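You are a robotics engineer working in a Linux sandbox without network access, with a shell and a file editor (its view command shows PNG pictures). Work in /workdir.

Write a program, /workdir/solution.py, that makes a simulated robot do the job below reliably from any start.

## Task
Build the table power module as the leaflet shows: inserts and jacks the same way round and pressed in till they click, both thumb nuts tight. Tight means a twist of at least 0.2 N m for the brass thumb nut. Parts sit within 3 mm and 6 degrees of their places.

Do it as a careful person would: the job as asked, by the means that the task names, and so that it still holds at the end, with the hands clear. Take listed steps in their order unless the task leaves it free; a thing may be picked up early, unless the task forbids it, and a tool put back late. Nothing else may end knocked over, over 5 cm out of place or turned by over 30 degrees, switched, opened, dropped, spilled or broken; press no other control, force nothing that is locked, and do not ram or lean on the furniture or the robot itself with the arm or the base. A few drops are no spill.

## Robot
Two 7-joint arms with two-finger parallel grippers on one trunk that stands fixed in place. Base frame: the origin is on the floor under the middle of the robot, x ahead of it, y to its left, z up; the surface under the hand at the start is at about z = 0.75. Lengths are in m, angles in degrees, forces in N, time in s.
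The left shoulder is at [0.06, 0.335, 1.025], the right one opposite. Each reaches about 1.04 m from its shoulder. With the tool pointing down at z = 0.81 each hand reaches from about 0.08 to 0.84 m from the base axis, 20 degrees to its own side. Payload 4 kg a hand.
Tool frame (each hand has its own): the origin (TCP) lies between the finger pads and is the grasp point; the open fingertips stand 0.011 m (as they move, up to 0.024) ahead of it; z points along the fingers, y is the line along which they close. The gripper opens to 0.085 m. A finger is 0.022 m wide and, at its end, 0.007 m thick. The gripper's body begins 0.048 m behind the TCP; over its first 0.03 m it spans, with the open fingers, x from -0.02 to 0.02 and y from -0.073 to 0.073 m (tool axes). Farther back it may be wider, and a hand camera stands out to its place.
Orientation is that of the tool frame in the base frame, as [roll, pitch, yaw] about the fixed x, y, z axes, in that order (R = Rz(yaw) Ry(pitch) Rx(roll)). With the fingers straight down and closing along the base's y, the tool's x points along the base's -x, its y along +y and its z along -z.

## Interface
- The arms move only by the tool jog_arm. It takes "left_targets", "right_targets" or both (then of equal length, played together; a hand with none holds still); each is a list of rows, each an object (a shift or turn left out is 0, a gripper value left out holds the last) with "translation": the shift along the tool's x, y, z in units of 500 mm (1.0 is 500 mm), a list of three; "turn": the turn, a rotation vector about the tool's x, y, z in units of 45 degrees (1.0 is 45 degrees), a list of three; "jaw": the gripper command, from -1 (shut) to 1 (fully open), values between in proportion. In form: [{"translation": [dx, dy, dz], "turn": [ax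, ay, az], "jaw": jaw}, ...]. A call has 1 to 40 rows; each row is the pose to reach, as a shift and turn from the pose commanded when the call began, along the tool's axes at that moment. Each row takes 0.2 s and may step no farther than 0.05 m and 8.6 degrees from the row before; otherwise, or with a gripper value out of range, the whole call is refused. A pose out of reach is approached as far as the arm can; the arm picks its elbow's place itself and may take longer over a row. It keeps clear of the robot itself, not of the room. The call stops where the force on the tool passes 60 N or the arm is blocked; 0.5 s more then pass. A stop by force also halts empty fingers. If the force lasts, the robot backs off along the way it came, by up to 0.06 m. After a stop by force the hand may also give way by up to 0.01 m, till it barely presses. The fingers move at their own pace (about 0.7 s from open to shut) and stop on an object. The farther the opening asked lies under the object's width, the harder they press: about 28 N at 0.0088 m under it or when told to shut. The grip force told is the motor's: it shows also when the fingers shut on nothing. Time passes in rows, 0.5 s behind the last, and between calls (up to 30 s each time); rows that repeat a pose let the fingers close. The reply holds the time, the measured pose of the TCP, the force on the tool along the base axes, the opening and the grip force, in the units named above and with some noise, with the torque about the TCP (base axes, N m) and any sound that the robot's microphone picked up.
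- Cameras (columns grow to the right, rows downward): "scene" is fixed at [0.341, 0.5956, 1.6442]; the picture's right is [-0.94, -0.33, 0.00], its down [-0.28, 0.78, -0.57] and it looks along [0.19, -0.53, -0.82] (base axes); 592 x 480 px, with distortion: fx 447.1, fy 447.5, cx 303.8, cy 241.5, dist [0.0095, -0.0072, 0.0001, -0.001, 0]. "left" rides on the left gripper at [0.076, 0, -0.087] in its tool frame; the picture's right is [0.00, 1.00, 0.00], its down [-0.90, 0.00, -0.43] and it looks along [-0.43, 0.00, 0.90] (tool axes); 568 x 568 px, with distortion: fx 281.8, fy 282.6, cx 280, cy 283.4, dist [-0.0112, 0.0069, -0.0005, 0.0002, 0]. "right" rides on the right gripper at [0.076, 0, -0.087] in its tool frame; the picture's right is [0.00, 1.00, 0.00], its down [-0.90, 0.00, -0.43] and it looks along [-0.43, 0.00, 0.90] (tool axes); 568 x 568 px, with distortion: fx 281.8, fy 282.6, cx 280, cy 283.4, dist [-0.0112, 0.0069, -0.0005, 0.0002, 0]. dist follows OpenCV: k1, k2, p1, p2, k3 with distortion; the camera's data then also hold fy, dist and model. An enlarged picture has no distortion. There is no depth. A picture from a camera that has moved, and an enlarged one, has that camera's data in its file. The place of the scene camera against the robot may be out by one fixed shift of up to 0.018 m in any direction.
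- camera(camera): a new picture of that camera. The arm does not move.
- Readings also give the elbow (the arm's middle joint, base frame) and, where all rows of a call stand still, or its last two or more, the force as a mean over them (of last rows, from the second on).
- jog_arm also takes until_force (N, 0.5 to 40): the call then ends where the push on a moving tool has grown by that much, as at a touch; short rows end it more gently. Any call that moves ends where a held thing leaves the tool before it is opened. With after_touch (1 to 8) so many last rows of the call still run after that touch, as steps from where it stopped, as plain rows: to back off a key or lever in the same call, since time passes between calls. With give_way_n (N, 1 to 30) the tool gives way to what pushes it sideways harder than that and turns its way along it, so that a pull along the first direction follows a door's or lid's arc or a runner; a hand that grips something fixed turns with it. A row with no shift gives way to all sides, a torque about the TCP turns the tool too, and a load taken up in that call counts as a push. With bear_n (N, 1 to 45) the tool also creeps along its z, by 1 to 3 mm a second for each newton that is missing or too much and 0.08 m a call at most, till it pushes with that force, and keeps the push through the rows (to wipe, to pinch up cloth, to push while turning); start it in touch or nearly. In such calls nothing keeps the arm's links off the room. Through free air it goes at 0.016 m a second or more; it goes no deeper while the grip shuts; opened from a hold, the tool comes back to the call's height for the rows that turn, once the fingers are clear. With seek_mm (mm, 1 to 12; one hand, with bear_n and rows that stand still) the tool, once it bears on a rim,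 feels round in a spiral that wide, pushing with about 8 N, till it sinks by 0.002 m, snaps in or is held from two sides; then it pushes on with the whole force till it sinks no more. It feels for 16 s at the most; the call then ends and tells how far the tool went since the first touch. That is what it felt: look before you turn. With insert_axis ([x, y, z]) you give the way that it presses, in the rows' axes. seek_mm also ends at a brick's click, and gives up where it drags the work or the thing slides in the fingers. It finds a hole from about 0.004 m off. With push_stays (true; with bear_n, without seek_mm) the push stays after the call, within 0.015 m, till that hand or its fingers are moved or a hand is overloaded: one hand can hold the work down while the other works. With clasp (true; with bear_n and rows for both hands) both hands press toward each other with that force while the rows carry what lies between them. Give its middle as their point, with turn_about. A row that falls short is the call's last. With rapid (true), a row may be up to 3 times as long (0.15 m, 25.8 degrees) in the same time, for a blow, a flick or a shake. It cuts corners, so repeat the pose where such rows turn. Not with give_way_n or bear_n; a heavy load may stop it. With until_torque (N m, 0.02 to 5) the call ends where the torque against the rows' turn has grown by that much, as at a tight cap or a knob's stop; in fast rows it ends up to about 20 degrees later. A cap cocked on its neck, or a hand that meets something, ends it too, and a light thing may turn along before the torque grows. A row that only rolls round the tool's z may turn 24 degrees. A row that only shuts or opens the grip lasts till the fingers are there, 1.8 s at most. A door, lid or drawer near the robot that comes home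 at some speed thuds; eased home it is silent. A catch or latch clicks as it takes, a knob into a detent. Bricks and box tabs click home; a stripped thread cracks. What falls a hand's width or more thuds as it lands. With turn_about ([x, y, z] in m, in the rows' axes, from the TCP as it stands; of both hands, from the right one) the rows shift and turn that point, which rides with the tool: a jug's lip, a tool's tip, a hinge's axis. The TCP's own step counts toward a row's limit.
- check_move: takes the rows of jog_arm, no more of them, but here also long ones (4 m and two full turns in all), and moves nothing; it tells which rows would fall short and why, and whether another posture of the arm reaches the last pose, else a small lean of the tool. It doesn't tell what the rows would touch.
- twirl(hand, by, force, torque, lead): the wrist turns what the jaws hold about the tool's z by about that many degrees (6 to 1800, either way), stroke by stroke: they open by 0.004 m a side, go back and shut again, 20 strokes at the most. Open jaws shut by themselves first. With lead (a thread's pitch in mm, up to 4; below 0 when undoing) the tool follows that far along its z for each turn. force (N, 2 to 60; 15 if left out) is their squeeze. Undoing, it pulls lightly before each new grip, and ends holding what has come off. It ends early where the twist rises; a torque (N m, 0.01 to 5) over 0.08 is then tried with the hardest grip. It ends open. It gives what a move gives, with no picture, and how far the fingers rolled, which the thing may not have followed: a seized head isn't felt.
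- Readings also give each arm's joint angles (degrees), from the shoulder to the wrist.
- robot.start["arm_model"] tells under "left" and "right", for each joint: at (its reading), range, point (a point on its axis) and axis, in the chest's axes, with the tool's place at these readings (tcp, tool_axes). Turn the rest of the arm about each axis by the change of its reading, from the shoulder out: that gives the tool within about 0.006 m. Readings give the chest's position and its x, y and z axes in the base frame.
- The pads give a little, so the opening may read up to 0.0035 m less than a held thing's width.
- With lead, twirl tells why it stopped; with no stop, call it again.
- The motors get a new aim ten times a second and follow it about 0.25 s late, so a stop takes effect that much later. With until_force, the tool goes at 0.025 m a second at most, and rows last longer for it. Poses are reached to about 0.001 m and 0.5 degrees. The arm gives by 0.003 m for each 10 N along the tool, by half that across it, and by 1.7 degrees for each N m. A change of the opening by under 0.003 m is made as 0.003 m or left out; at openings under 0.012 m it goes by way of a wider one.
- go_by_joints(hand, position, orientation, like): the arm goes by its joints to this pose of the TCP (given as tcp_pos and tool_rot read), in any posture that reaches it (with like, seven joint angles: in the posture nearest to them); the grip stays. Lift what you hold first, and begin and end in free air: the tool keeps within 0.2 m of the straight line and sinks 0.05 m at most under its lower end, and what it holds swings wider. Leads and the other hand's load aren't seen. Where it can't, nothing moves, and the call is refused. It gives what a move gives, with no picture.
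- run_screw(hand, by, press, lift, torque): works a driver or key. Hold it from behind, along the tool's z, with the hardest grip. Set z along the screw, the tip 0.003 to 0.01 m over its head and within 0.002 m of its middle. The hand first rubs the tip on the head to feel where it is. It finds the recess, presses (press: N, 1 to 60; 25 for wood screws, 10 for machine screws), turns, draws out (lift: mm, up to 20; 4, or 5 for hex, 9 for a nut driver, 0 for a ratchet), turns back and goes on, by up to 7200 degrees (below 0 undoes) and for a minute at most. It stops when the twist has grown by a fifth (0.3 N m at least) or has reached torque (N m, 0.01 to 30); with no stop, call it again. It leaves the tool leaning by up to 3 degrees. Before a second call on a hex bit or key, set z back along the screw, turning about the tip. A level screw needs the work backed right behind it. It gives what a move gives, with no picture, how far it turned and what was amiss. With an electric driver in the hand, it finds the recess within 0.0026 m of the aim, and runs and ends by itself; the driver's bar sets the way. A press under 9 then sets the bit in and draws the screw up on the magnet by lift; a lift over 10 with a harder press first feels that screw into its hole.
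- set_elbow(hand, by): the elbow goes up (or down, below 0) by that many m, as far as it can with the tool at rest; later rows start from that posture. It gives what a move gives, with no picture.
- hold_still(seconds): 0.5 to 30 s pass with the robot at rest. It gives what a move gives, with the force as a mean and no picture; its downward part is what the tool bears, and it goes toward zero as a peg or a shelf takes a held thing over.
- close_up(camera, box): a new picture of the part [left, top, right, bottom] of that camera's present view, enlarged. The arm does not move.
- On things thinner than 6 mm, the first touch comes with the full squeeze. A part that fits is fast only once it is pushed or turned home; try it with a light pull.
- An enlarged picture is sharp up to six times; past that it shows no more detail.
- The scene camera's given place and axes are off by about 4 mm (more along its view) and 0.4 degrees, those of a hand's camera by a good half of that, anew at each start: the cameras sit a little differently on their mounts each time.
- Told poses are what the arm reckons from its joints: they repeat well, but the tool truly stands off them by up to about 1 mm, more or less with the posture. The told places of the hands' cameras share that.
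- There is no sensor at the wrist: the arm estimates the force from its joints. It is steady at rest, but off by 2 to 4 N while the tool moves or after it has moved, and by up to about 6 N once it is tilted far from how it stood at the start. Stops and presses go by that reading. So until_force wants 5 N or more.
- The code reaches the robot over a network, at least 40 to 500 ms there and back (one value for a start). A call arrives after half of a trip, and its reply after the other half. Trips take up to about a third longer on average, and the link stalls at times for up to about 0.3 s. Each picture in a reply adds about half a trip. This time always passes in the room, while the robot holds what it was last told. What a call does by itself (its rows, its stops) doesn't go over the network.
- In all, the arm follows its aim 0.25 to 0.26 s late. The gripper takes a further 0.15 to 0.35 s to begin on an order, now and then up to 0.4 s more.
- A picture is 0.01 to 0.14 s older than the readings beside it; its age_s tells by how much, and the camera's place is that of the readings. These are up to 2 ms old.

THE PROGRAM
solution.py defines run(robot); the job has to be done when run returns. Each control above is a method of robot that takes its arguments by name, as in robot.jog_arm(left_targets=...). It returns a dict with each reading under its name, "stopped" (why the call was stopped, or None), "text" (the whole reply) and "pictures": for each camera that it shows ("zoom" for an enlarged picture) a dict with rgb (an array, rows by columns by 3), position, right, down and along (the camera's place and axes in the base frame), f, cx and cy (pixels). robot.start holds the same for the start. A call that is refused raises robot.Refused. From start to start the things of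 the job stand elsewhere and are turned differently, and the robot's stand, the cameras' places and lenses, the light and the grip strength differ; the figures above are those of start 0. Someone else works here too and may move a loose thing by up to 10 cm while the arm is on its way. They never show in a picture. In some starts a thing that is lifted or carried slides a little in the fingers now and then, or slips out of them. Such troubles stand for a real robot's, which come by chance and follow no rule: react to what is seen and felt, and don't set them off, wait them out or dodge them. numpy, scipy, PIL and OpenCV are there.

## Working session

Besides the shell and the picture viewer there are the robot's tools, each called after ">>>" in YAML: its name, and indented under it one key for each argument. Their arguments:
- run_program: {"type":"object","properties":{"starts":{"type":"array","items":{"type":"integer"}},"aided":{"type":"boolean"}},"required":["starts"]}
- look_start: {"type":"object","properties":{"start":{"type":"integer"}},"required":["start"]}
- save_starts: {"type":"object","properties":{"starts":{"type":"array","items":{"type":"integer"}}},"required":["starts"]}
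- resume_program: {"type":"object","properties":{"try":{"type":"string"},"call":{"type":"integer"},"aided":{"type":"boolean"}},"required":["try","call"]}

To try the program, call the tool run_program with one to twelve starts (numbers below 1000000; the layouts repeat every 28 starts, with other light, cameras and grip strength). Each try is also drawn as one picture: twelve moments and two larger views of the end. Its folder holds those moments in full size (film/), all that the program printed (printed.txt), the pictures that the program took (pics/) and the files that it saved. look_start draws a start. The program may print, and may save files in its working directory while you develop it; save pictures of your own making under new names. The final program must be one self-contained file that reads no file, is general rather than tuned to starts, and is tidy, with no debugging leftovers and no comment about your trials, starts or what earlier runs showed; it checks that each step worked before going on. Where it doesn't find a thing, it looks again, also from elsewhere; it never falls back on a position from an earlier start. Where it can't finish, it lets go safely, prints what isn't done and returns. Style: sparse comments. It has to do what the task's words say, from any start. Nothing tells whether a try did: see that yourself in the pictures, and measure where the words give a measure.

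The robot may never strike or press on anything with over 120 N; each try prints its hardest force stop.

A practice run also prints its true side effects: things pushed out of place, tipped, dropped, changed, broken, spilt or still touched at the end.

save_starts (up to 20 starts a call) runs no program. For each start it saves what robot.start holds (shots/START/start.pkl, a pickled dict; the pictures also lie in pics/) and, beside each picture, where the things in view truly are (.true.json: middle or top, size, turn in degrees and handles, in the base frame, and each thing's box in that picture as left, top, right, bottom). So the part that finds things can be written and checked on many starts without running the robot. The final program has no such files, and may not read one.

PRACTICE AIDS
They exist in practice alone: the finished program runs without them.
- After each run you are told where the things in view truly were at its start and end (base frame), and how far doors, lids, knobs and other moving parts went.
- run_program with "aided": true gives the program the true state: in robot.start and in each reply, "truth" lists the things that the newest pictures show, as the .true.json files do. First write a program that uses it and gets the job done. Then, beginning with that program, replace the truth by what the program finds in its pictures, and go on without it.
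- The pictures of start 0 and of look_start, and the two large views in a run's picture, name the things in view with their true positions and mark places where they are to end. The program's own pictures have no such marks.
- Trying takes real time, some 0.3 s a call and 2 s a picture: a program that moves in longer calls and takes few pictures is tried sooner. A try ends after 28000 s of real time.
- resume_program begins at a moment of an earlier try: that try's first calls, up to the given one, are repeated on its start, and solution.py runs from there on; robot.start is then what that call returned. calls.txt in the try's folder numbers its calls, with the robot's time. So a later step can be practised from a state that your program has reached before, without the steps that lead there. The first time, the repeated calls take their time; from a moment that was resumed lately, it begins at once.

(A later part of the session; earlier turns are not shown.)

View /workdir/view/a.png

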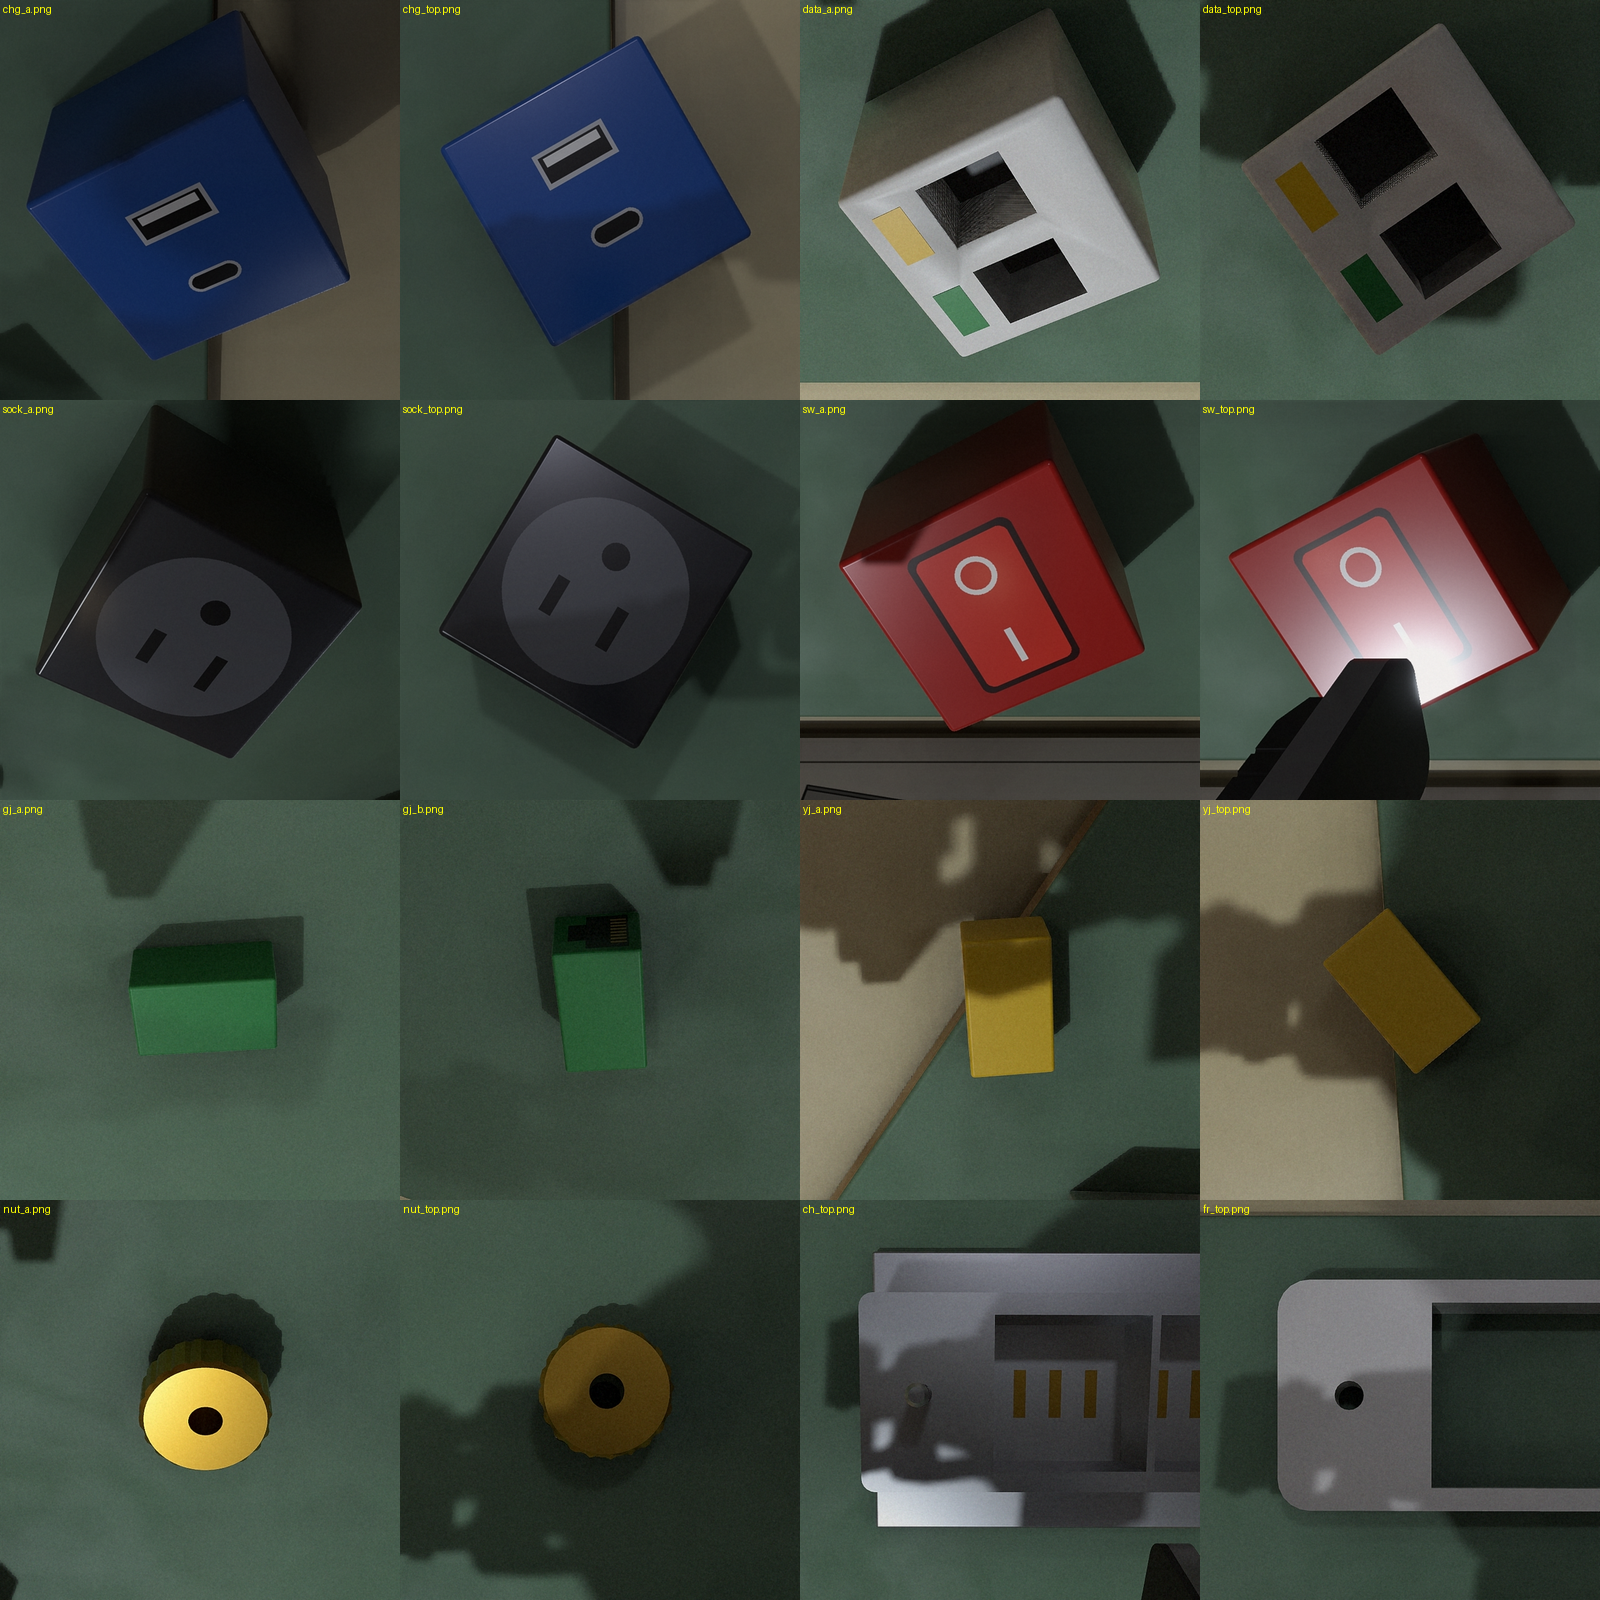

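View /workdir/view/b.png

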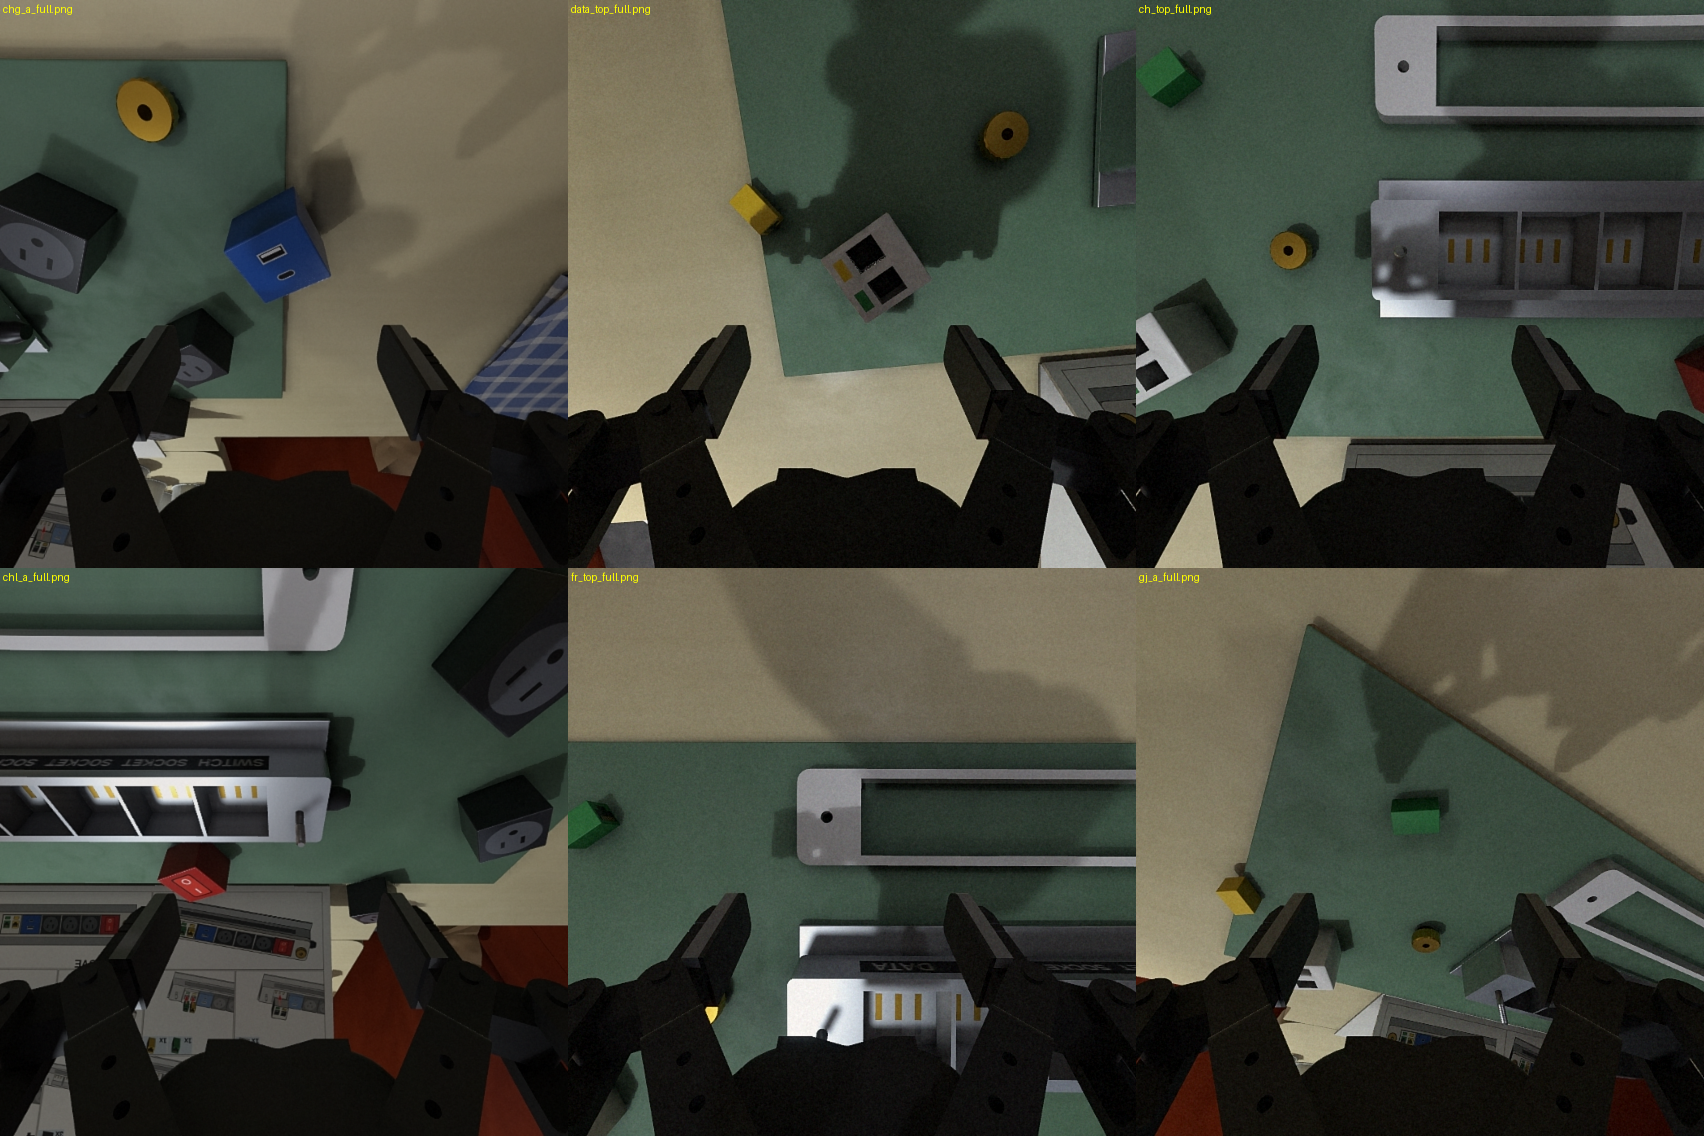

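```bash
cd /workdir; cat > tools/layouts.py <<'E'
import json,glob
def layout(n):
    seen=[]
    for c in ('scene','left','right'):
        for t in json.load(open(f'/workdir/shots/{n}/pics/000_{c}.true.json'))['things']:
            if not any(s['name']==t['name'] and s['centre']==t['centre'] for s in seen): seen.append(t)
    return seen
if __name__=='__main__':
    ab={'face frame':'FR','switch insert':'SW','socket insert':'SO','charger insert':'CH','data insert':'DA','yellow data jack':'YJ','green data jack':'GJ','brass thumb nut':'NU'}
    for n in range(28):
        L=layout(n); c=[t for t in L if 'channel' in t['name']][0]['centre']
        s=f'{n} ch({c[0]*1000:.0f},{c[1]*1000-9:.0f}) '
        for t in L:
            if t['name'] in ab:
                s+=f"{ab[t['name']]}({t['centre'][0]*1000:.0f},{t['centre'][1]*1000:.0f},{t['yaw']:.0f}"+(f",t{t['tilt']}" if t['tilt'] not in (0,) and not(t['tilt']==90 and 'jack' in t['name']) else '')+(f",z{t['foot_top_z'][0]*1000:.0f}" if t['foot_top_z'][0]!=0.758 else '')+') '
        print(s)
E
python3 tools/layouts.py
```

```text
0 ch(607,50) FR(492,50,-90) SW(698,120,-63) SO(632,375,-59) SO(763,309,-55,t13,z750) SO(523,315,-121) CH(531,446,119) DA(674,-275,29) YJ(631,-346,-116) GJ(497,-265,-60) NU(461,384,-110) NU(607,-191,-131) 
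1 ch(657,-50) FR(555,-88,-93) SW(768,-59,24) SO(482,174,7,t17,z750) SO(734,340,-70) SO(621,313,-144) CH(526,286,116) DA(532,-369,-155) YJ(776,-167,-48) GJ(735,-181,-96) NU(759,279,64) NU(697,-458,-69,t49,z744) 
2 ch(607,100) FR(458,157,-108) SW(641,-186,77) SO(695,201,78) SO(537,498,-62) SO(456,448,69) CH(711,453,-66) DA(625,-268,39) YJ(498,-68,57) GJ(528,-151,-127) NU(596,424,-14) NU(506,-297,54) 
3 ch(607,0) FR(459,94,105) SW(704,-76,102) SO(717,60,19) SO(594,259,82) SO(729,349,-145) CH(637,322,-83) DA(431,-341,100,t15,z750) YJ(548,-208,148) GJ(509,-369,-174) NU(432,312,154,t34,z745) NU(527,-137,-17) 
4 ch(607,-50) FR(492,-50,-90) SW(453,-309,-101) SO(696,-52,10) SO(668,338,6) SO(463,264,140) CH(582,295,-170) DA(552,-362,-56) YJ(692,-450,-88) GJ(431,-143,-180,t75,z750) NU(516,170,-124) NU(692,-379,156) 
5 ch(657,150) FR(491,182,-102,t7,z750) SW(810,-118,133,t14,z749) SO(765,385,115) SO(761,193,51) SO(578,560,-151,t13,z750) CH(496,483,-56) DA(533,-63,-18) YJ(555,-247,-81) GJ(483,-97,-180,t108,z750) NU(789,503,74) NU(624,-239,151) 
6 ch(607,50) FR(466,82,-87) SW(601,-197,177) SO(709,334,-161) SO(538,419,-149) SO(701,233,-84) CH(576,326,12) DA(449,-156,88) YJ(527,-173,-173) GJ(499,-281,-163) NU(459,334,18) NU(500,-229,-54) 
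7 ch(607,-50) FR(492,-50,-90) SW(761,-306,27,t14,z750) SO(697,79,110) SO(632,329,-141) SO(471,284,-131) CH(766,227,111,t12,z750) DA(626,-343,81) YJ(725,-147,-170) GJ(523,-269,109) NU(497,357,-68,t48,z744) NU(584,-266,16) 
8 ch(607,100) FR(492,100,-90) SW(715,-75,-30) SO(708,295,-74) SO(511,495,-2) SO(707,160,95) CH(651,459,166) DA(446,-184,-40) YJ(432,-12,174,t66,z750) GJ(436,41,180,t117,z750) NU(483,378,8) NU(470,-270,-98) 
9 ch(607,100) FR(492,100,-90) SW(561,-299,177) SO(461,417,-81) SO(559,495,180) SO(616,350,-11) CH(763,410,9,t16,z750) DA(435,-201,-27,t15,z749) YJ(679,-267,79) GJ(677,-214,-99) NU(716,129,150) NU(622,-187,-176) 
10 ch(657,-50) FR(517,-83,-76) SW(696,-300,130) SO(706,247,144) SO(754,97,-26) SO(634,344,-178) CH(482,262,-119,t13,z750) DA(791,-301,-169) YJ(754,-354,-143) GJ(729,-242,-137) NU(789,208,-178) NU(620,-381,-18) 
11 ch(607,50) FR(484,81,80) SW(731,-320,163) SO(677,305,-90) SO(708,217,-139) SO(717,395,160) CH(745,307,138) DA(647,-344,71) YJ(580,-310,-20) GJ(459,-249,25) NU(526,430,-156) NU(468,-169,-136) 
12 ch(657,100) FR(542,100,-90) SW(592,-313,-27,t12,z750) SO(647,340,-10) SO(525,475,-91) SO(592,412,-26) CH(503,397,99) DA(542,-143,-108) YJ(520,-268,116) GJ(671,-135,-88) NU(782,192,0) NU(717,-294,-46) 
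13 ch(607,-50) FR(492,-50,-90) SW(457,-381,59) SO(708,282,32) SO(444,301,112) SO(479,206,-173) CH(563,267,76) DA(697,-135,89) YJ(461,-258,-42) GJ(542,-275,1) NU(698,32,38) NU(737,-295,178) 
14 ch(657,0) FR(542,0,-90) SW(606,-320,-29) SO(493,241,-92) SO(765,354,-36) SO(615,269,148) CH(532,360,-44) DA(696,-243,79) YJ(746,14,66) GJ(676,-419,-90,z750) NU(622,414,174,t90,z745) NU(780,-145,58) 
15 ch(607,50) FR(438,32,-108,t5,z750) SW(562,-363,-17,t13,z750) SO(649,326,16) SO(717,181,1) SO(457,299,-43) CH(504,442,-79) DA(715,-294,-2) YJ(685,-191,21) GJ(608,-154,179) NU(721,238,-156) NU(446,-202,35) 
16 ch(657,50) FR(542,50,-90) SW(652,-326,130) SO(533,332,156) SO(751,133,-157) SO(517,415,176) CH(737,381,35) DA(608,-179,114) YJ(784,-12,39) GJ(585,-371,-94,z750) NU(668,408,163) NU(739,-55,-25) 
17 ch(607,100) FR(435,50,-117,t4,z750) SW(718,-43,69) SO(706,348,-11) SO(659,478,79) SO(715,222,2) CH(733,444,149) DA(529,-177,179) YJ(732,40,-153) GJ(722,-270,-126) NU(601,440,94) NU(736,-210,-48) 
18 ch(607,50) FR(492,50,-90) SW(699,-66,158) SO(509,319,3) SO(664,298,-37) SO(644,390,173) CH(715,382,136) DA(705,11,70) YJ(513,-283,-39) GJ(716,-310,169) NU(726,457,-32,t51,z742) NU(525,-217,35) 
19 ch(607,0) FR(492,0,-90) SW(651,-238,-157) SO(709,217,33) SO(696,317,-81) SO(611,319,-56) CH(525,342,-177) DA(467,-299,-162) YJ(562,-320,-176) GJ(568,-411,-90,t70,z750) NU(732,408,7,t63,z745) NU(716,-302,-167) 
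20 ch(657,50) FR(485,219,109,t5,z750) SW(642,-202,-20) SO(757,120,-65) SO(718,462,96,t15,z750) SO(618,359,-162) CH(603,461,112,t13,z750) DA(553,-118,151) YJ(523,-263,-128) GJ(773,-34,-96) NU(711,373,125) NU(780,-272,-167) 
21 ch(657,50) FR(542,50,-90) SW(756,-326,-32) SO(571,379,-10) SO(531,461,30,t13,z750) SO(762,218,-97) CH(751,412,80) DA(812,-206,-10,t16,z750) YJ(692,-309,-105) GJ(702,-195,71) NU(509,277,75) NU(572,-190,-15) 
22 ch(607,-50) FR(437,-20,-109,t5,z750) SW(687,-388,89) SO(762,249,-108,t14,z750) SO(629,249,138) SO(719,82,-89) CH(500,278,151) DA(719,-125,-1) YJ(708,-215,-6) GJ(733,-357,-35) NU(683,15,-6) NU(489,-418,127) 
23 ch(607,150) FR(492,150,-90) SW(729,-180,-21) SO(475,477,-99) SO(671,483,-29) SO(698,215,-103) CH(491,394,96) DA(446,-155,83) YJ(715,107,-80) GJ(595,-270,-99,z750) NU(700,370,175) NU(531,-140,-156) 
24 ch(657,100) FR(542,100,-90) SW(759,-287,143) SO(618,485,26) SO(700,344,89) SO(510,450,-20) CH(794,381,-152) DA(663,-274,100) YJ(821,-167,-20,z750) GJ(748,-225,-92) NU(595,423,-105) NU(533,-239,-150) 
25 ch(707,-50) FR(575,-56,-94) SW(752,-365,-139) SO(535,276,130,t15,z749) SO(815,7,123) SO(768,283,-63) CH(648,360,173,t16,z750) DA(614,-292,-7) YJ(766,-442,-116) GJ(843,-388,-26) NU(680,267,-42) NU(647,-403,-73) 
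26 ch(707,-50) FR(592,-50,-90) SW(658,-427,-113) SO(785,276,-113) SO(797,57,-114) SO(578,194,-34) CH(627,344,19) DA(701,-347,-118) YJ(560,-369,-157) GJ(621,-346,112) NU(704,260,-166) NU(528,-270,91,t90,z747) 
27 ch(607,0) FR(492,0,-90) SW(764,-287,81,t15,z750) SO(569,257,89) SO(702,369,-149) SO(715,143,-105) CH(503,341,-36) DA(575,-227,161) YJ(483,-207,-102) GJ(736,-46,137) NU(751,266,-176) NU(670,-305,149) 
```

```bash
cd /workdir; cat > /tmp/top.py <<'E'
import pickle,numpy as np,cv2,sys
out=[]
for n in (0,5,25,17):
    d=pickle.load(open(f'shots/{n}/start.pkl','rb'))
    for c in ('scene','left'):
        p=d['pictures'][c]
        X,Y=np.meshgrid(np.arange(1.1,0.0,-0.003),np.arange(0.8,-0.8,-0.003),indexing='ij')
        D=np.stack([X,Y,0*X+0.75],-1)-p['position']
        z=D@p['along']
        u=p['cx']+p['f']*(D@p['right'])/z; v=p['cy']+p['f']*(D@p['down'])/z
        im=cv2.remap(p['rgb'],u.astype('f4'),v.astype('f4'),cv2.INTER_LINEAR)[:,:,::-1].copy()
        for x in (0.2,0.3,0.4):
            r=int((1.1-x)/0.003); cv2.line(im,(0,r),(40,r),(0,255,255)); cv2.putText(im,str(x),(42,r+4),0,0.4,(0,255,255))
        out.append(im)
cv2.imwrite('view/a.png',np.vstack([np.hstack(out[i:i+2]) for i in range(0,8,2)]))
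E
python3 /tmp/top.py
```

```text
(no output)
```

View /workdir/view/a.png

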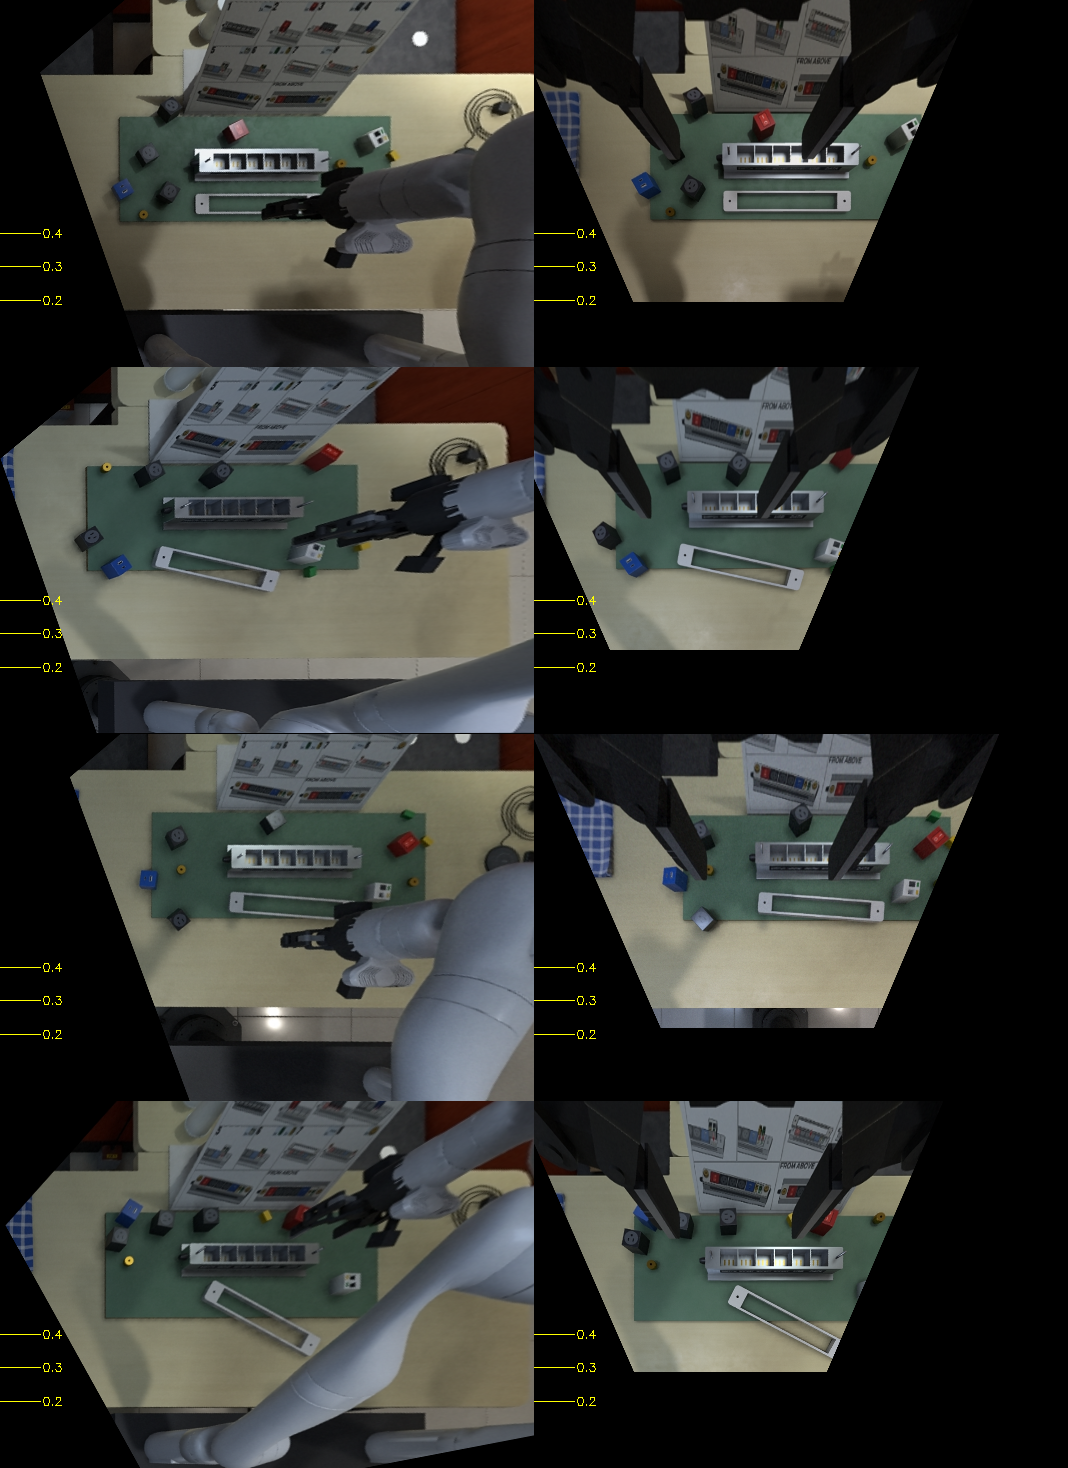

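```bash
cd /workdir; ls runs/006_start0/pics; cat runs/006_start0/pics/*zoom*.json | head -c 900; echo; head -c 1200 runs/006_start0/calls.txt; python3 -c "
import pickle,numpy as np
for n in (0,1,2,3,5,25,28,56):
    d=pickle.load(open(f'shots/{n}/start.pkl','rb'))
    print(n,d['chest position'],d['arm_model']['left']['point'][1],d['left_tcp_pos'],d['left_joint angles'],d['right_tcp_pos'],d['right_joint angles'],d['pictures']['left']['f'],d['pictures']['right']['f'])
"; df -h /workdir | tail -1
```

```text
000_left.json
000_left.png
000_right.json
000_right.png
000_scene.json
000_scene.png
006_left.json
006_left.png
007_zoom.json
007_zoom.png
011_left.json
011_left.png
032_left.json
032_left.png
036_left.json
036_left.png
037_scene.json
037_scene.png
{"position": [0.484, 0.2501, 0.9871], "right": [-0.8568, 0.5157, -0.0004], "down": [0.4653, 0.7733, 0.4307], "along": [0.2225, 0.3689, -0.9025], "f": 796.6, "cx": 284.0, "cy": 38.4, "age_s": 0.112}
1 2.4 s jog_arm
2 3.9 s jog_arm
3 5.9 s jog_arm
4 7.3 s jog_arm
5 7.4 s camera
6 7.6 s close_up
7 9.4 s jog_arm
8 10.9 s jog_arm
9 11.1 s camera
10 12.4 s jog_arm
11 14.4 s jog_arm
12 15.6 s jog_arm
13 16.9 s jog_arm
14 18.1 s jog_arm
15 19.4 s jog_arm
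16 20.6 s jog_arm
17 21.8 s jog_arm
18 23.1 s jog_arm
19 24.3 s jog_arm
20 25.5 s jog_arm
21 26.8 s jog_arm
22 28.0 s jog_arm
23 29.3 s jog_arm
24 30.5 s jog_arm
25 31.7 s jog_arm
26 33.0 s jog_arm
27 33.1 s camera
28 35.4 s jog_arm
29 36.5 s jog_arm
30 36.6 s camera
31 36.8 s camera
0 [0.0001, 0.0, 1.0248] [0.0599, 0.3354, 0.0] [0.4211, 0.1841, 1.0796] [-0.9, 13.0, -29.0, 87.3, 6.4, 81.5, 151.6] [0.496, -0.2216, 1.0177] [-22.9, 32.7, -61.3, 84.9, 28.8, 79.3, 140.2] 281.8 281.8
1 [-0.0, -0.0003, 1.0249] [0.0601, 0.3354, 0.0] [0.5263, 0.1367, 1.004] [1.1, 33.4, -37.6, 75.4, 20.1, 77.8, 141.7] [0.446, -0.3103, 1.0573] [-48.7, 36.1, -89.0, 90.5, 36.1, 88.9, 139.2] 281.8 281.8
2 [0.0001, 0.0001, 1.0248] [0.0591, 0.3353, 0.0] [0.4202, 0.1865, 1.0701] [-9.7, 14.7, -40.6, 88.8, 9.7, 80.1, 148.3] [0.4442, -0.1185, 1.0629] [4.3, 21.6, -36.2, 80.9, 12.7, 81.5, 139.6] 281.8 281.8
3 [0.0001, 0.0001, 1.0247] [0.0601, 0.3354, 0.0] [0.4418, 0.1272, 1.0452] [1.0, 21.9, -39.2, 84.7, 13.9, 78.4, 139.1] [0.4673, -0.2775, 1.0468] [-38.6, 31.4, -74.6, 88.0, 30.4, 83.7, 142.8] 281.8 281.8
5 [-0.0, -0.0001, 1.0251] [0.0639, 0.3263, 0.0] [0.4628, 0.2858, 1.0382] [132.8, -33.7, 96.4, 93.3, 33.7, 83.7, 140.5] [0.5379, -0.0787, 1.0174] [12.5, 36.2, -29.8, 65.6, 17.2, 82.3, 140.3] 281.8 281.8
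25 [-0.0002, 0.0001, 1.0248] [0.0614, 0.3352, 0.0] [0.4494, 0.0974, 1.0864] [15.3, 21.3, -23.7, 74.5, 8.4, 85.9, 141.9] [0.4461, -0.31, 1.0598] [-48.3, 31.6, -83.0, 90.1, 31.4, 86.3, 144.2] 281.8 281.8
28 [0.0001, -0.0, 1.0249] [0.0591, 0.3353, 0.0] [0.4328, 0.1546, 1.0561] [-9.7, 21.0, -49.7, 86.6, 16.2, 79.8, 139.1] [0.4273, -0.1703, 1.0767] [-9.9, 17.4, -45.5, 85.6, 12.5, 82.2, 144.1] 281.8 281.8
56 [-0.0002, -0.0, 1.0247] [0.0591, 0.3353, 0.0] [0.5007, 0.2114, 1.0511] [-9.4, 24.9, -38.0, 79.2, 15.2, 81.0, 151.6] [0.4399, -0.1324, 1.1011] [4.1, 18.9, -33.9, 76.8, 10.4, 87.3, 142.9] 281.8 281.8
/dev/vda        252G  1.8G   80G   3% /
```

```bash
mkdir -p /workdir/src && cd /workdir && cat > src/a_geometry.py <<'E'
"""Builds the table power module: six inserts, two data jacks, the face frame and two thumb nuts.

Poses are 4 x 4 matrices in the base frame; lengths are in m and angles in degrees.
"""
import itertools

import cv2
import numpy as np
from scipy import fft
from scipy.spatial.transform import Rotation

MM = 0.001
X, Y, Z = np.eye(3)
TABLE = 0.750
BOARD_TOP = TABLE + 8 * MM


# ---------------------------------------------------------------- geometry

def unit(v):
    return v / np.maximum(np.linalg.norm(v, axis=-1, keepdims=True), 1e-12)


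def dot(a, b):
    return np.sum(a * b, axis=-1)


def wrap(angle):
    return (angle + 180) % 360 - 180


def between(a, b):
    return np.degrees(np.arccos(np.clip(dot(unit(a), unit(b)), -1, 1)))


def angle_about(axis, a, b):
    return np.degrees(np.arctan2(dot(np.cross(a, b), axis), dot(a, b) - dot(a, axis) * dot(b, axis)))


def pose(position=(0, 0, 0), axes=np.eye(3)):
    T = np.eye(4)
    T[:3, :3], T[:3, 3] = axes, position
    return T


def turn(axis, angle):
    return pose(axes=Rotation.from_rotvec(np.asarray(axis) * angle, degrees=True).as_matrix())


def swing(a, b):
    """The shortest turn that takes direction a to direction b."""
    return turn(unit(np.cross(a, b)), between(a, b))


def shifted(T, by):
    return pose(by) @ T


def turned(T, by, about=None):
    about = T[:3, 3] if about is None else about
    return pose(about) @ by @ pose(-about) @ T


def inverse(T):
    return np.linalg.inv(T)


def apply(T, points):
    return points @ np.swapaxes(T[..., :3, :3], -1, -2) + (T[..., None, :3, 3] if T.ndim > 2 else T[:3, 3])


def rotation_vector(T):
    return Rotation.from_matrix(T[:3, :3]).as_rotvec(degrees=True)


def apart(A, B):
    """Distance and angle between two poses."""
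    return np.linalg.norm(A[:3, 3] - B[:3, 3]), np.linalg.norm(rotation_vector(inverse(A) @ B))


def blend(A, B, share):
    vector = rotation_vector(inverse(A) @ B)
    return shifted(A @ turn(vector, share), share * (B[:3, 3] - A[:3, 3]))


DOWN = turn(Y, 180)
E
cat > src/b_arm.py <<'E'


# ---------------------------------------------------------------- arms

UPPER_ARM, FOREARM, HAND = 0.4208, 0.3143, 0.3095
REACH = 0.726
OPEN = 0.085
CARRY = TABLE + 0.145


def tip_ahead(opening):
    """How far the fingertips stand ahead of the TCP."""
    return np.sqrt(0.0575 ** 2 - (opening / 2 - 0.0055) ** 2) - 0.033


class Trouble(Exception):
    """A step went wrong; the scene has to be looked at again."""


class Arm:
    def __init__(self, job, name):
        self.job, self.name = job, name
        self.side = 1 if name == 'left' else -1
        self.shoulder = np.array(job.state['chest position']) + [0.06, 0.335 * self.side, 0]
        self.mount = None
        self.parked = False

    def reading(self, key):
        return np.array(self.job.state[f'{self.name}_{key}'], float)

    @property
    def pose(self):
        return pose(self.reading('tcp_pos'), Rotation.from_euler('xyz', self.reading('tool_rot'), degrees=True).as_matrix())

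    @property
    def opening(self):
        return float(self.reading('grip_width'))

    @property
    def force(self):
        return self.reading('ft_force')

    def links(self, position, z):
        """Directions of upper arm and forearm with the elbow up, the elbow's axis and the wrist's distance."""
        wrist = position - HAND * z - self.shoulder
        span = np.linalg.norm(wrist, axis=-1, keepdims=True)
        out = wrist / span
        up = unit(Z - out[..., 2:] * out)
        along = np.clip((UPPER_ARM ** 2 - FOREARM ** 2 + span ** 2) / (2 * span), -UPPER_ARM, UPPER_ARM)
        elbow = along * out + np.sqrt(UPPER_ARM ** 2 - along ** 2) * up
        return elbow / UPPER_ARM, unit(wrist - elbow), np.cross(up, out), span[..., 0]

    def joints(self, T):
        """Joint angles for tool poses with the elbow up, and the distance from shoulder to wrist."""
        z = T[..., :3, 2]
        upper, fore, hinge, span = self.links(T[..., :3, 3], z)
        wrist_hinge = unit(np.cross(fore, z))
        angles = [-self.side * angle_about(Z, Y, hinge), angle_about(hinge, Z, upper), 0 * span, between(upper, fore),
                  self.side * angle_about(fore, hinge, wrist_hinge), between(fore, z),
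                  self.side * angle_about(z, wrist_hinge, -T[..., :3, 1])]
        return np.stack(angles, -1), span

    def strain(self, T):
        """0 for a comfortable pose, growing towards the arm's limits and infinite beyond them."""
        q, span = self.joints(T)
        q = np.moveaxis(np.abs(q), -1, 0)
        used = np.stack([(span - 0.695) / (REACH - 0.695), (0.42 - span) / 0.09, (q[4] - 75) / 40,
                         (q[5] - 105) / 9, (40 - q[5]) / 20, (q[6] - 130) / 32])
        return np.where(used.max(0) > 1, np.inf, np.sum(np.maximum(used, 0) ** 2, 0))

    def leaned(self, T, reach=REACH - 0.008):
        """T, leaned outwards as far as the reach demands."""
        out = unit((T[:3, 3] - self.shoulder) * [1, 1, 0])
        for _ in range(120):
            if self.joints(T)[1] <= reach:
                break
            T = turned(T, turn(np.cross(out, Z), 0.5))
        return T

    def with_roll(self, position, z, roll):
        fore = self.links(position, z)[1]
        y = -turn(z, self.side * roll)[:3, :3] @ unit(np.cross(fore, z))
        return pose(position, np.stack([np.cross(y, z), y, z], 1))

    def send(self, path, opening=None, **options):
        """One call through the poses of path, given as steps from where the tool is."""
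        back = inverse(self.pose)
        rows = [{'translation': ((back @ T)[:3, 3] / 0.5).tolist(), 'turn': (rotation_vector(back @ T) / 45).tolist()}
                for T in path]
        return self.jog(rows, opening, **options)

    def jog(self, rows, opening=None, **options):
        if opening is not None:
            rows = [dict(row, jaw=float(np.clip(2 * opening / OPEN - 1, -1, 1))) for row in rows]
        self.parked = False
        return self.job.act('jog_arm', **{f'{self.name}_targets': rows}, **options)

    def follow(self, corners, opening=None, step=0.045, **options):
        """Runs through the corners at an even pace, easing in and out, in as few calls as may be."""
        corners = [self.pose] + list(corners)
        gaps = np.array([apart(a, b) for a, b in zip(corners, corners[1:])])
        marks = np.concatenate([[0], np.cumsum(np.maximum(gaps[:, 0] / step, gaps[:, 1] / 7.0) + 1e-6)])
        count = int(np.ceil(marks[-1]))
        paces = np.ones(count) if count < 3 else np.concatenate([[0.5], np.ones(count - 1), [0.5]])
        path = []
        for mark in np.cumsum(paces) / paces.sum() * marks[-1]:
            i = min(np.searchsorted(marks, mark, 'right'), len(corners) - 1)
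            path.append(blend(corners[i - 1], corners[i], (mark - marks[i - 1]) / (marks[i] - marks[i - 1])))
        while path:
            here = self.pose
            count = len(list(itertools.takewhile(lambda T: apart(here, T)[1] < 95, path[:40])))
            reply = self.send(path[:count], opening, **options)
            if reply['stopped']:
                break
            if count < len(path) and np.any(np.array(apart(self.pose, path[count - 1])) > (0.004, 1.2)):
                raise Trouble(f'the {self.name} arm fell short')
            path = path[count:]
        return reply

    def move(self, corners, opening=None, step=0.045):
        """A move through free air that has to arrive."""
        reply = self.follow(corners, opening, step)
        if reply['stopped']:
            raise Trouble(f'the {self.name} arm was stopped: {reply["stopped"]}')
        if np.any(np.array(apart(self.pose, corners[-1])) > (0.008, 3)):
            raise Trouble(f'the {self.name} arm fell short')

    def route(self, goal, height=CARRY):
        """Corners that lead up, across with the wrist rolling the way that it can, and down to the goal."""
        start = self.pose
        if np.all(np.array(apart(start, goal)) < (0.02, 12)):
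            return [goal]
        a, b = (self.leaned(shifted(T, Z * max(height - T[2, 3], 0)), REACH if T[2, 3] >= height else REACH - 0.008)
                for T in (start, goal))
        actual = self.reading('joint angles')[6]
        first, last = actual + wrap(self.joints(a)[0][6] - actual), self.joints(b)[0][6]
        across = []
        for share in np.linspace(0, 1, 25)[1:-1]:
            T = self.with_roll(a[:3, 3] + share * (b[:3, 3] - a[:3, 3]), unit(a[:3, 2] + share * (b[:3, 2] - a[:3, 2])),
                               first + share * (last - first))
            across.append(self.leaned(T, REACH))
        return [a] + across + [b, goal]

    def travel(self, goal, opening=None, height=CARRY):
        self.job.make_way(self)
        self.move(self.route(goal, height), opening)

    def elbow_swing(self):
        """How far the elbow stands from its highest place, as an angle about the line from shoulder to wrist."""
        T = self.pose
        out = unit(T[:3, 3] - HAND * T[:3, 2] - self.shoulder)
        return angle_about(out, Z, self.reading('elbow') - self.shoulder)

    def by_joints(self, T):
        self.job.act('go_by_joints', hand=self.name, position=T[:3, 3].tolist(), like=self.joints(T)[0].tolist(),
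                     orientation=Rotation.from_matrix(T[:3, :3]).as_euler('xyz', degrees=True).tolist())
E
cat > tools/collect.py <<'E'


import pickle
class Job:
    def __init__(s,robot): s.robot=robot; s.state=robot.start; s.arms=[Arm(s,'left'),Arm(s,'right')]; s.truth=[]; s.log=[]; s.n=0
    def act(s,name,**k):
        s.state=getattr(s.robot,name)(**k); s.n+=1; return s.state
    def make_way(s,arm): pass
    def merge(s,tr):
        for t in tr:
            s.truth=[u for u in s.truth if not(u['name']==t['name'] and (np.linalg.norm(np.array(u['centre'])-t['centre'])<0.015 or not any(k in t['name'] for k in('socket','nut'))))]+[t]
    def shot(s,arm,tag,box=None,thing=None):
        s.n+=1
        r=s.robot.camera(camera=arm.name) if box is None else s.robot.close_up(camera=arm.name,box=[int(b) for b in box])
        p=r['pictures'][arm.name if box is None else 'zoom']
        if box is None: s.merge(r.get('truth',[]))
        s.log.append(dict(tag=tag,arm=arm.name,call=s.n,zoom=box is not None,tool=arm.pose,opening=arm.opening,thing=thing,truth=r.get('truth',[]),pic={k:v for k,v in p.items() if k!='rgb'}))
        return p
    def zoom(s,arm,full,tag,P,size,thing=None):
        d=np.array(P)-full['position']; z=d@full['along']
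        u,v=full['cx']+full['f']*(d@full['right'])/z,full['cy']+full['f']*(d@full['down'])/z
        if not(15<u<553 and 15<v<450): return
        h=int(np.clip(full['f']*size/z/2*np.linalg.norm(d)/z,47,283)); u=np.clip(u,h,568-h); v=np.clip(v,h,568-h)
        s.shot(arm,tag,[int(u)-h,int(v)-h,int(u)+h,int(v)+h],thing)
def tool(p,yaw,lean=0): return shifted(turn(Y,-lean)@turn(Z,yaw)@DOWN,np.array(p))
def run(robot):
    J=Job(robot); J.merge(robot.start.get('truth',[])); rng=np.random.default_rng(int(abs(robot.start['left_tcp_pos'][0])*1e4))
    def rep(a,tag):
        q=a.reading('joint angles'); print(tag,a.name[0],round(J.state['clock']),'swing %.0f'%a.elbow_swing(),q.round(),(q-a.joints(a.pose)[0]).round())
    try:
        for a in J.arms:
            a.by_joints(tool([0.56,0.05+0.25*a.side,1.12],180,9)); rep(a,'survey')
        for a in J.arms:
            full=J.shot(a,'survey')
            for box in ([0,20,300,320],[268,20,568,320]): J.shot(a,'tile',box)
        for a in J.arms:
            full=[l for l in J.log if l['tag']=='survey' and l['arm']==a.name][0]['pic']
            for t in list(J.truth):
                if (t['centre'][1]-0.05)*a.side>0 and t['size'][0]<0.1: J.zoom(a,full,'far',t['centre'],0.1,t)
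        c=np.array([t for t in J.truth if 'channel' in t['name']][0]['centre'])-[0,0.009,0]
        for a in J.arms:
            a.travel(tool([0.36,0.56*a.side,1.0],180+30*a.side)); rep(a,'park')
        for a in J.arms:
            for yaw in (90,180,270):
                T=a.leaned(tool([c[0]-0.04*(yaw==180),c[1]+0.06*a.side,0.93],yaw))
                a.travel(T); rep(a,'cal%d'%yaw)
                full=J.shot(a,'cal'); J.zoom(a,full,'calz',c+[0,0.12*a.side,0],0.16)
            for t in sorted(J.truth,key=lambda t:t['centre'][1]*a.side):
                if (t['centre'][1]-c[1]+1e-4)*a.side>0 and t['size'][0]<0.37:
                    for k in range(2 if 'jack' in t['name'] else 1):
                        for _ in range(200):
                            pitch=0 if 'jack' not in t['name'] else (-30,rng.choice([-30,60]))[k]
                            yaw=rng.uniform(0,360) if pitch==0 and 'frame' not in t['name'] else t['yaw']+rng.choice([0,180])+rng.normal()*10
                            T=a.leaned(shifted(turn(Z,yaw)@turn(Y,pitch)@DOWN,[t['centre'][0]+rng.normal()*.003,t['centre'][1]+rng.normal()*.003,0.895]))
                            if np.isfinite(a.strain(T)) and (pitch==0 or (T@[0.076,0,-0.087,1])[0]<c[0]+0.17 and (T@[0,0,-0.3,1])[0]<c[0]+0.17): break
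                        else: continue
                        try: a.travel(T)
                        except Trouble as e: print('TROUBLE',e,t['name'],a.joints(T)[0].round())
                        rep(a,t['name'][:6])
                        full=J.shot(a,'hover',thing=t); J.zoom(a,full,'near',t['centre'],0.085 if t['size'][0]>0.04 else 0.06,t)
            a.travel(tool([0.36,0.56*a.side,1.0],180+30*a.side)); rep(a,'park')
    finally:
        pickle.dump(dict(log=J.log,truth=J.truth),open('log.pkl','wb'))
E
cat src/a_geometry.py src/b_arm.py tools/collect.py > solution.py
python3 - <<'E'
import pickle,numpy as np,sys
sys.path.insert(0,'/workdir')
import solution as S
class R: start=pickle.load(open('/workdir/shots/28/start.pkl','rb'))
J=S.Job(R)
for a in J.arms:
    print(a.joints(a.pose),a.reading('joint angles'),a.elbow_swing())
    for T in (S.tool([0.56,0.05+0.25*a.side,1.12],180,9),S.tool([0.36,0.56*a.side,1.0],180+30*a.side),S.tool([0.6,0,0.9],90),S.tool([0.6,0,0.9],270)):
        q,s=a.joints(T); print(q.round(),s.round(3),a.strain(T), np.abs(a.with_roll(T[:3,3],T[:3,2],q[6])-T).max())
    print(len(a.route(T)))
E
```

```text
(array([ 2.58286262e+01,  1.47081629e+01,  0.00000000e+00,  8.74716334e+01,
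       -4.83672163e-15,  7.78202038e+01,  1.54271374e+02]), array(0.53621445)) [ -9.7  21.  -49.7  86.6  16.2  79.8 139.1] -20.600721765465106
[ 4. 19.  0. 70.  1. 82. -4.] 0.605 0.0 1.1102230246251565e-16
[-37.  12.   0. 102.   0.  66.   7.] 0.471 0.0 1.1102230246251565e-16
[32. 52.  0. 52.  0. 76. 58.] 0.662 0.0 2.220446049250313e-16
[  32.   52.    0.   52.   -0.   76. -122.] 0.662 0.0 1.3982330647558202e-16
26
(array([2.41576373e+01, 1.26338603e+01, 0.00000000e+00, 8.63927373e+01,
       6.32291921e-15, 8.09734024e+01, 1.55842363e+02]), array(0.54083234)) [ -9.9  17.4 -45.5  85.6  12.5  82.2 144.1] 16.59502676419111
[ 17.  22.   0.  66.   3.  83. -17.] 0.619 0.0 1.1102230246251565e-16
[-37.  12.   0. 102.   0.  66.   7.] 0.471 0.0 1.1102230246251565e-16
[  32.   52.    0.   52.   -0.   76. -122.] 0.662 0.0 3.0426590337448057e-16
[32. 52.  0. 52.  0. 76. 58.] 0.662 0.0 1.5441710655885618e-16
26
```

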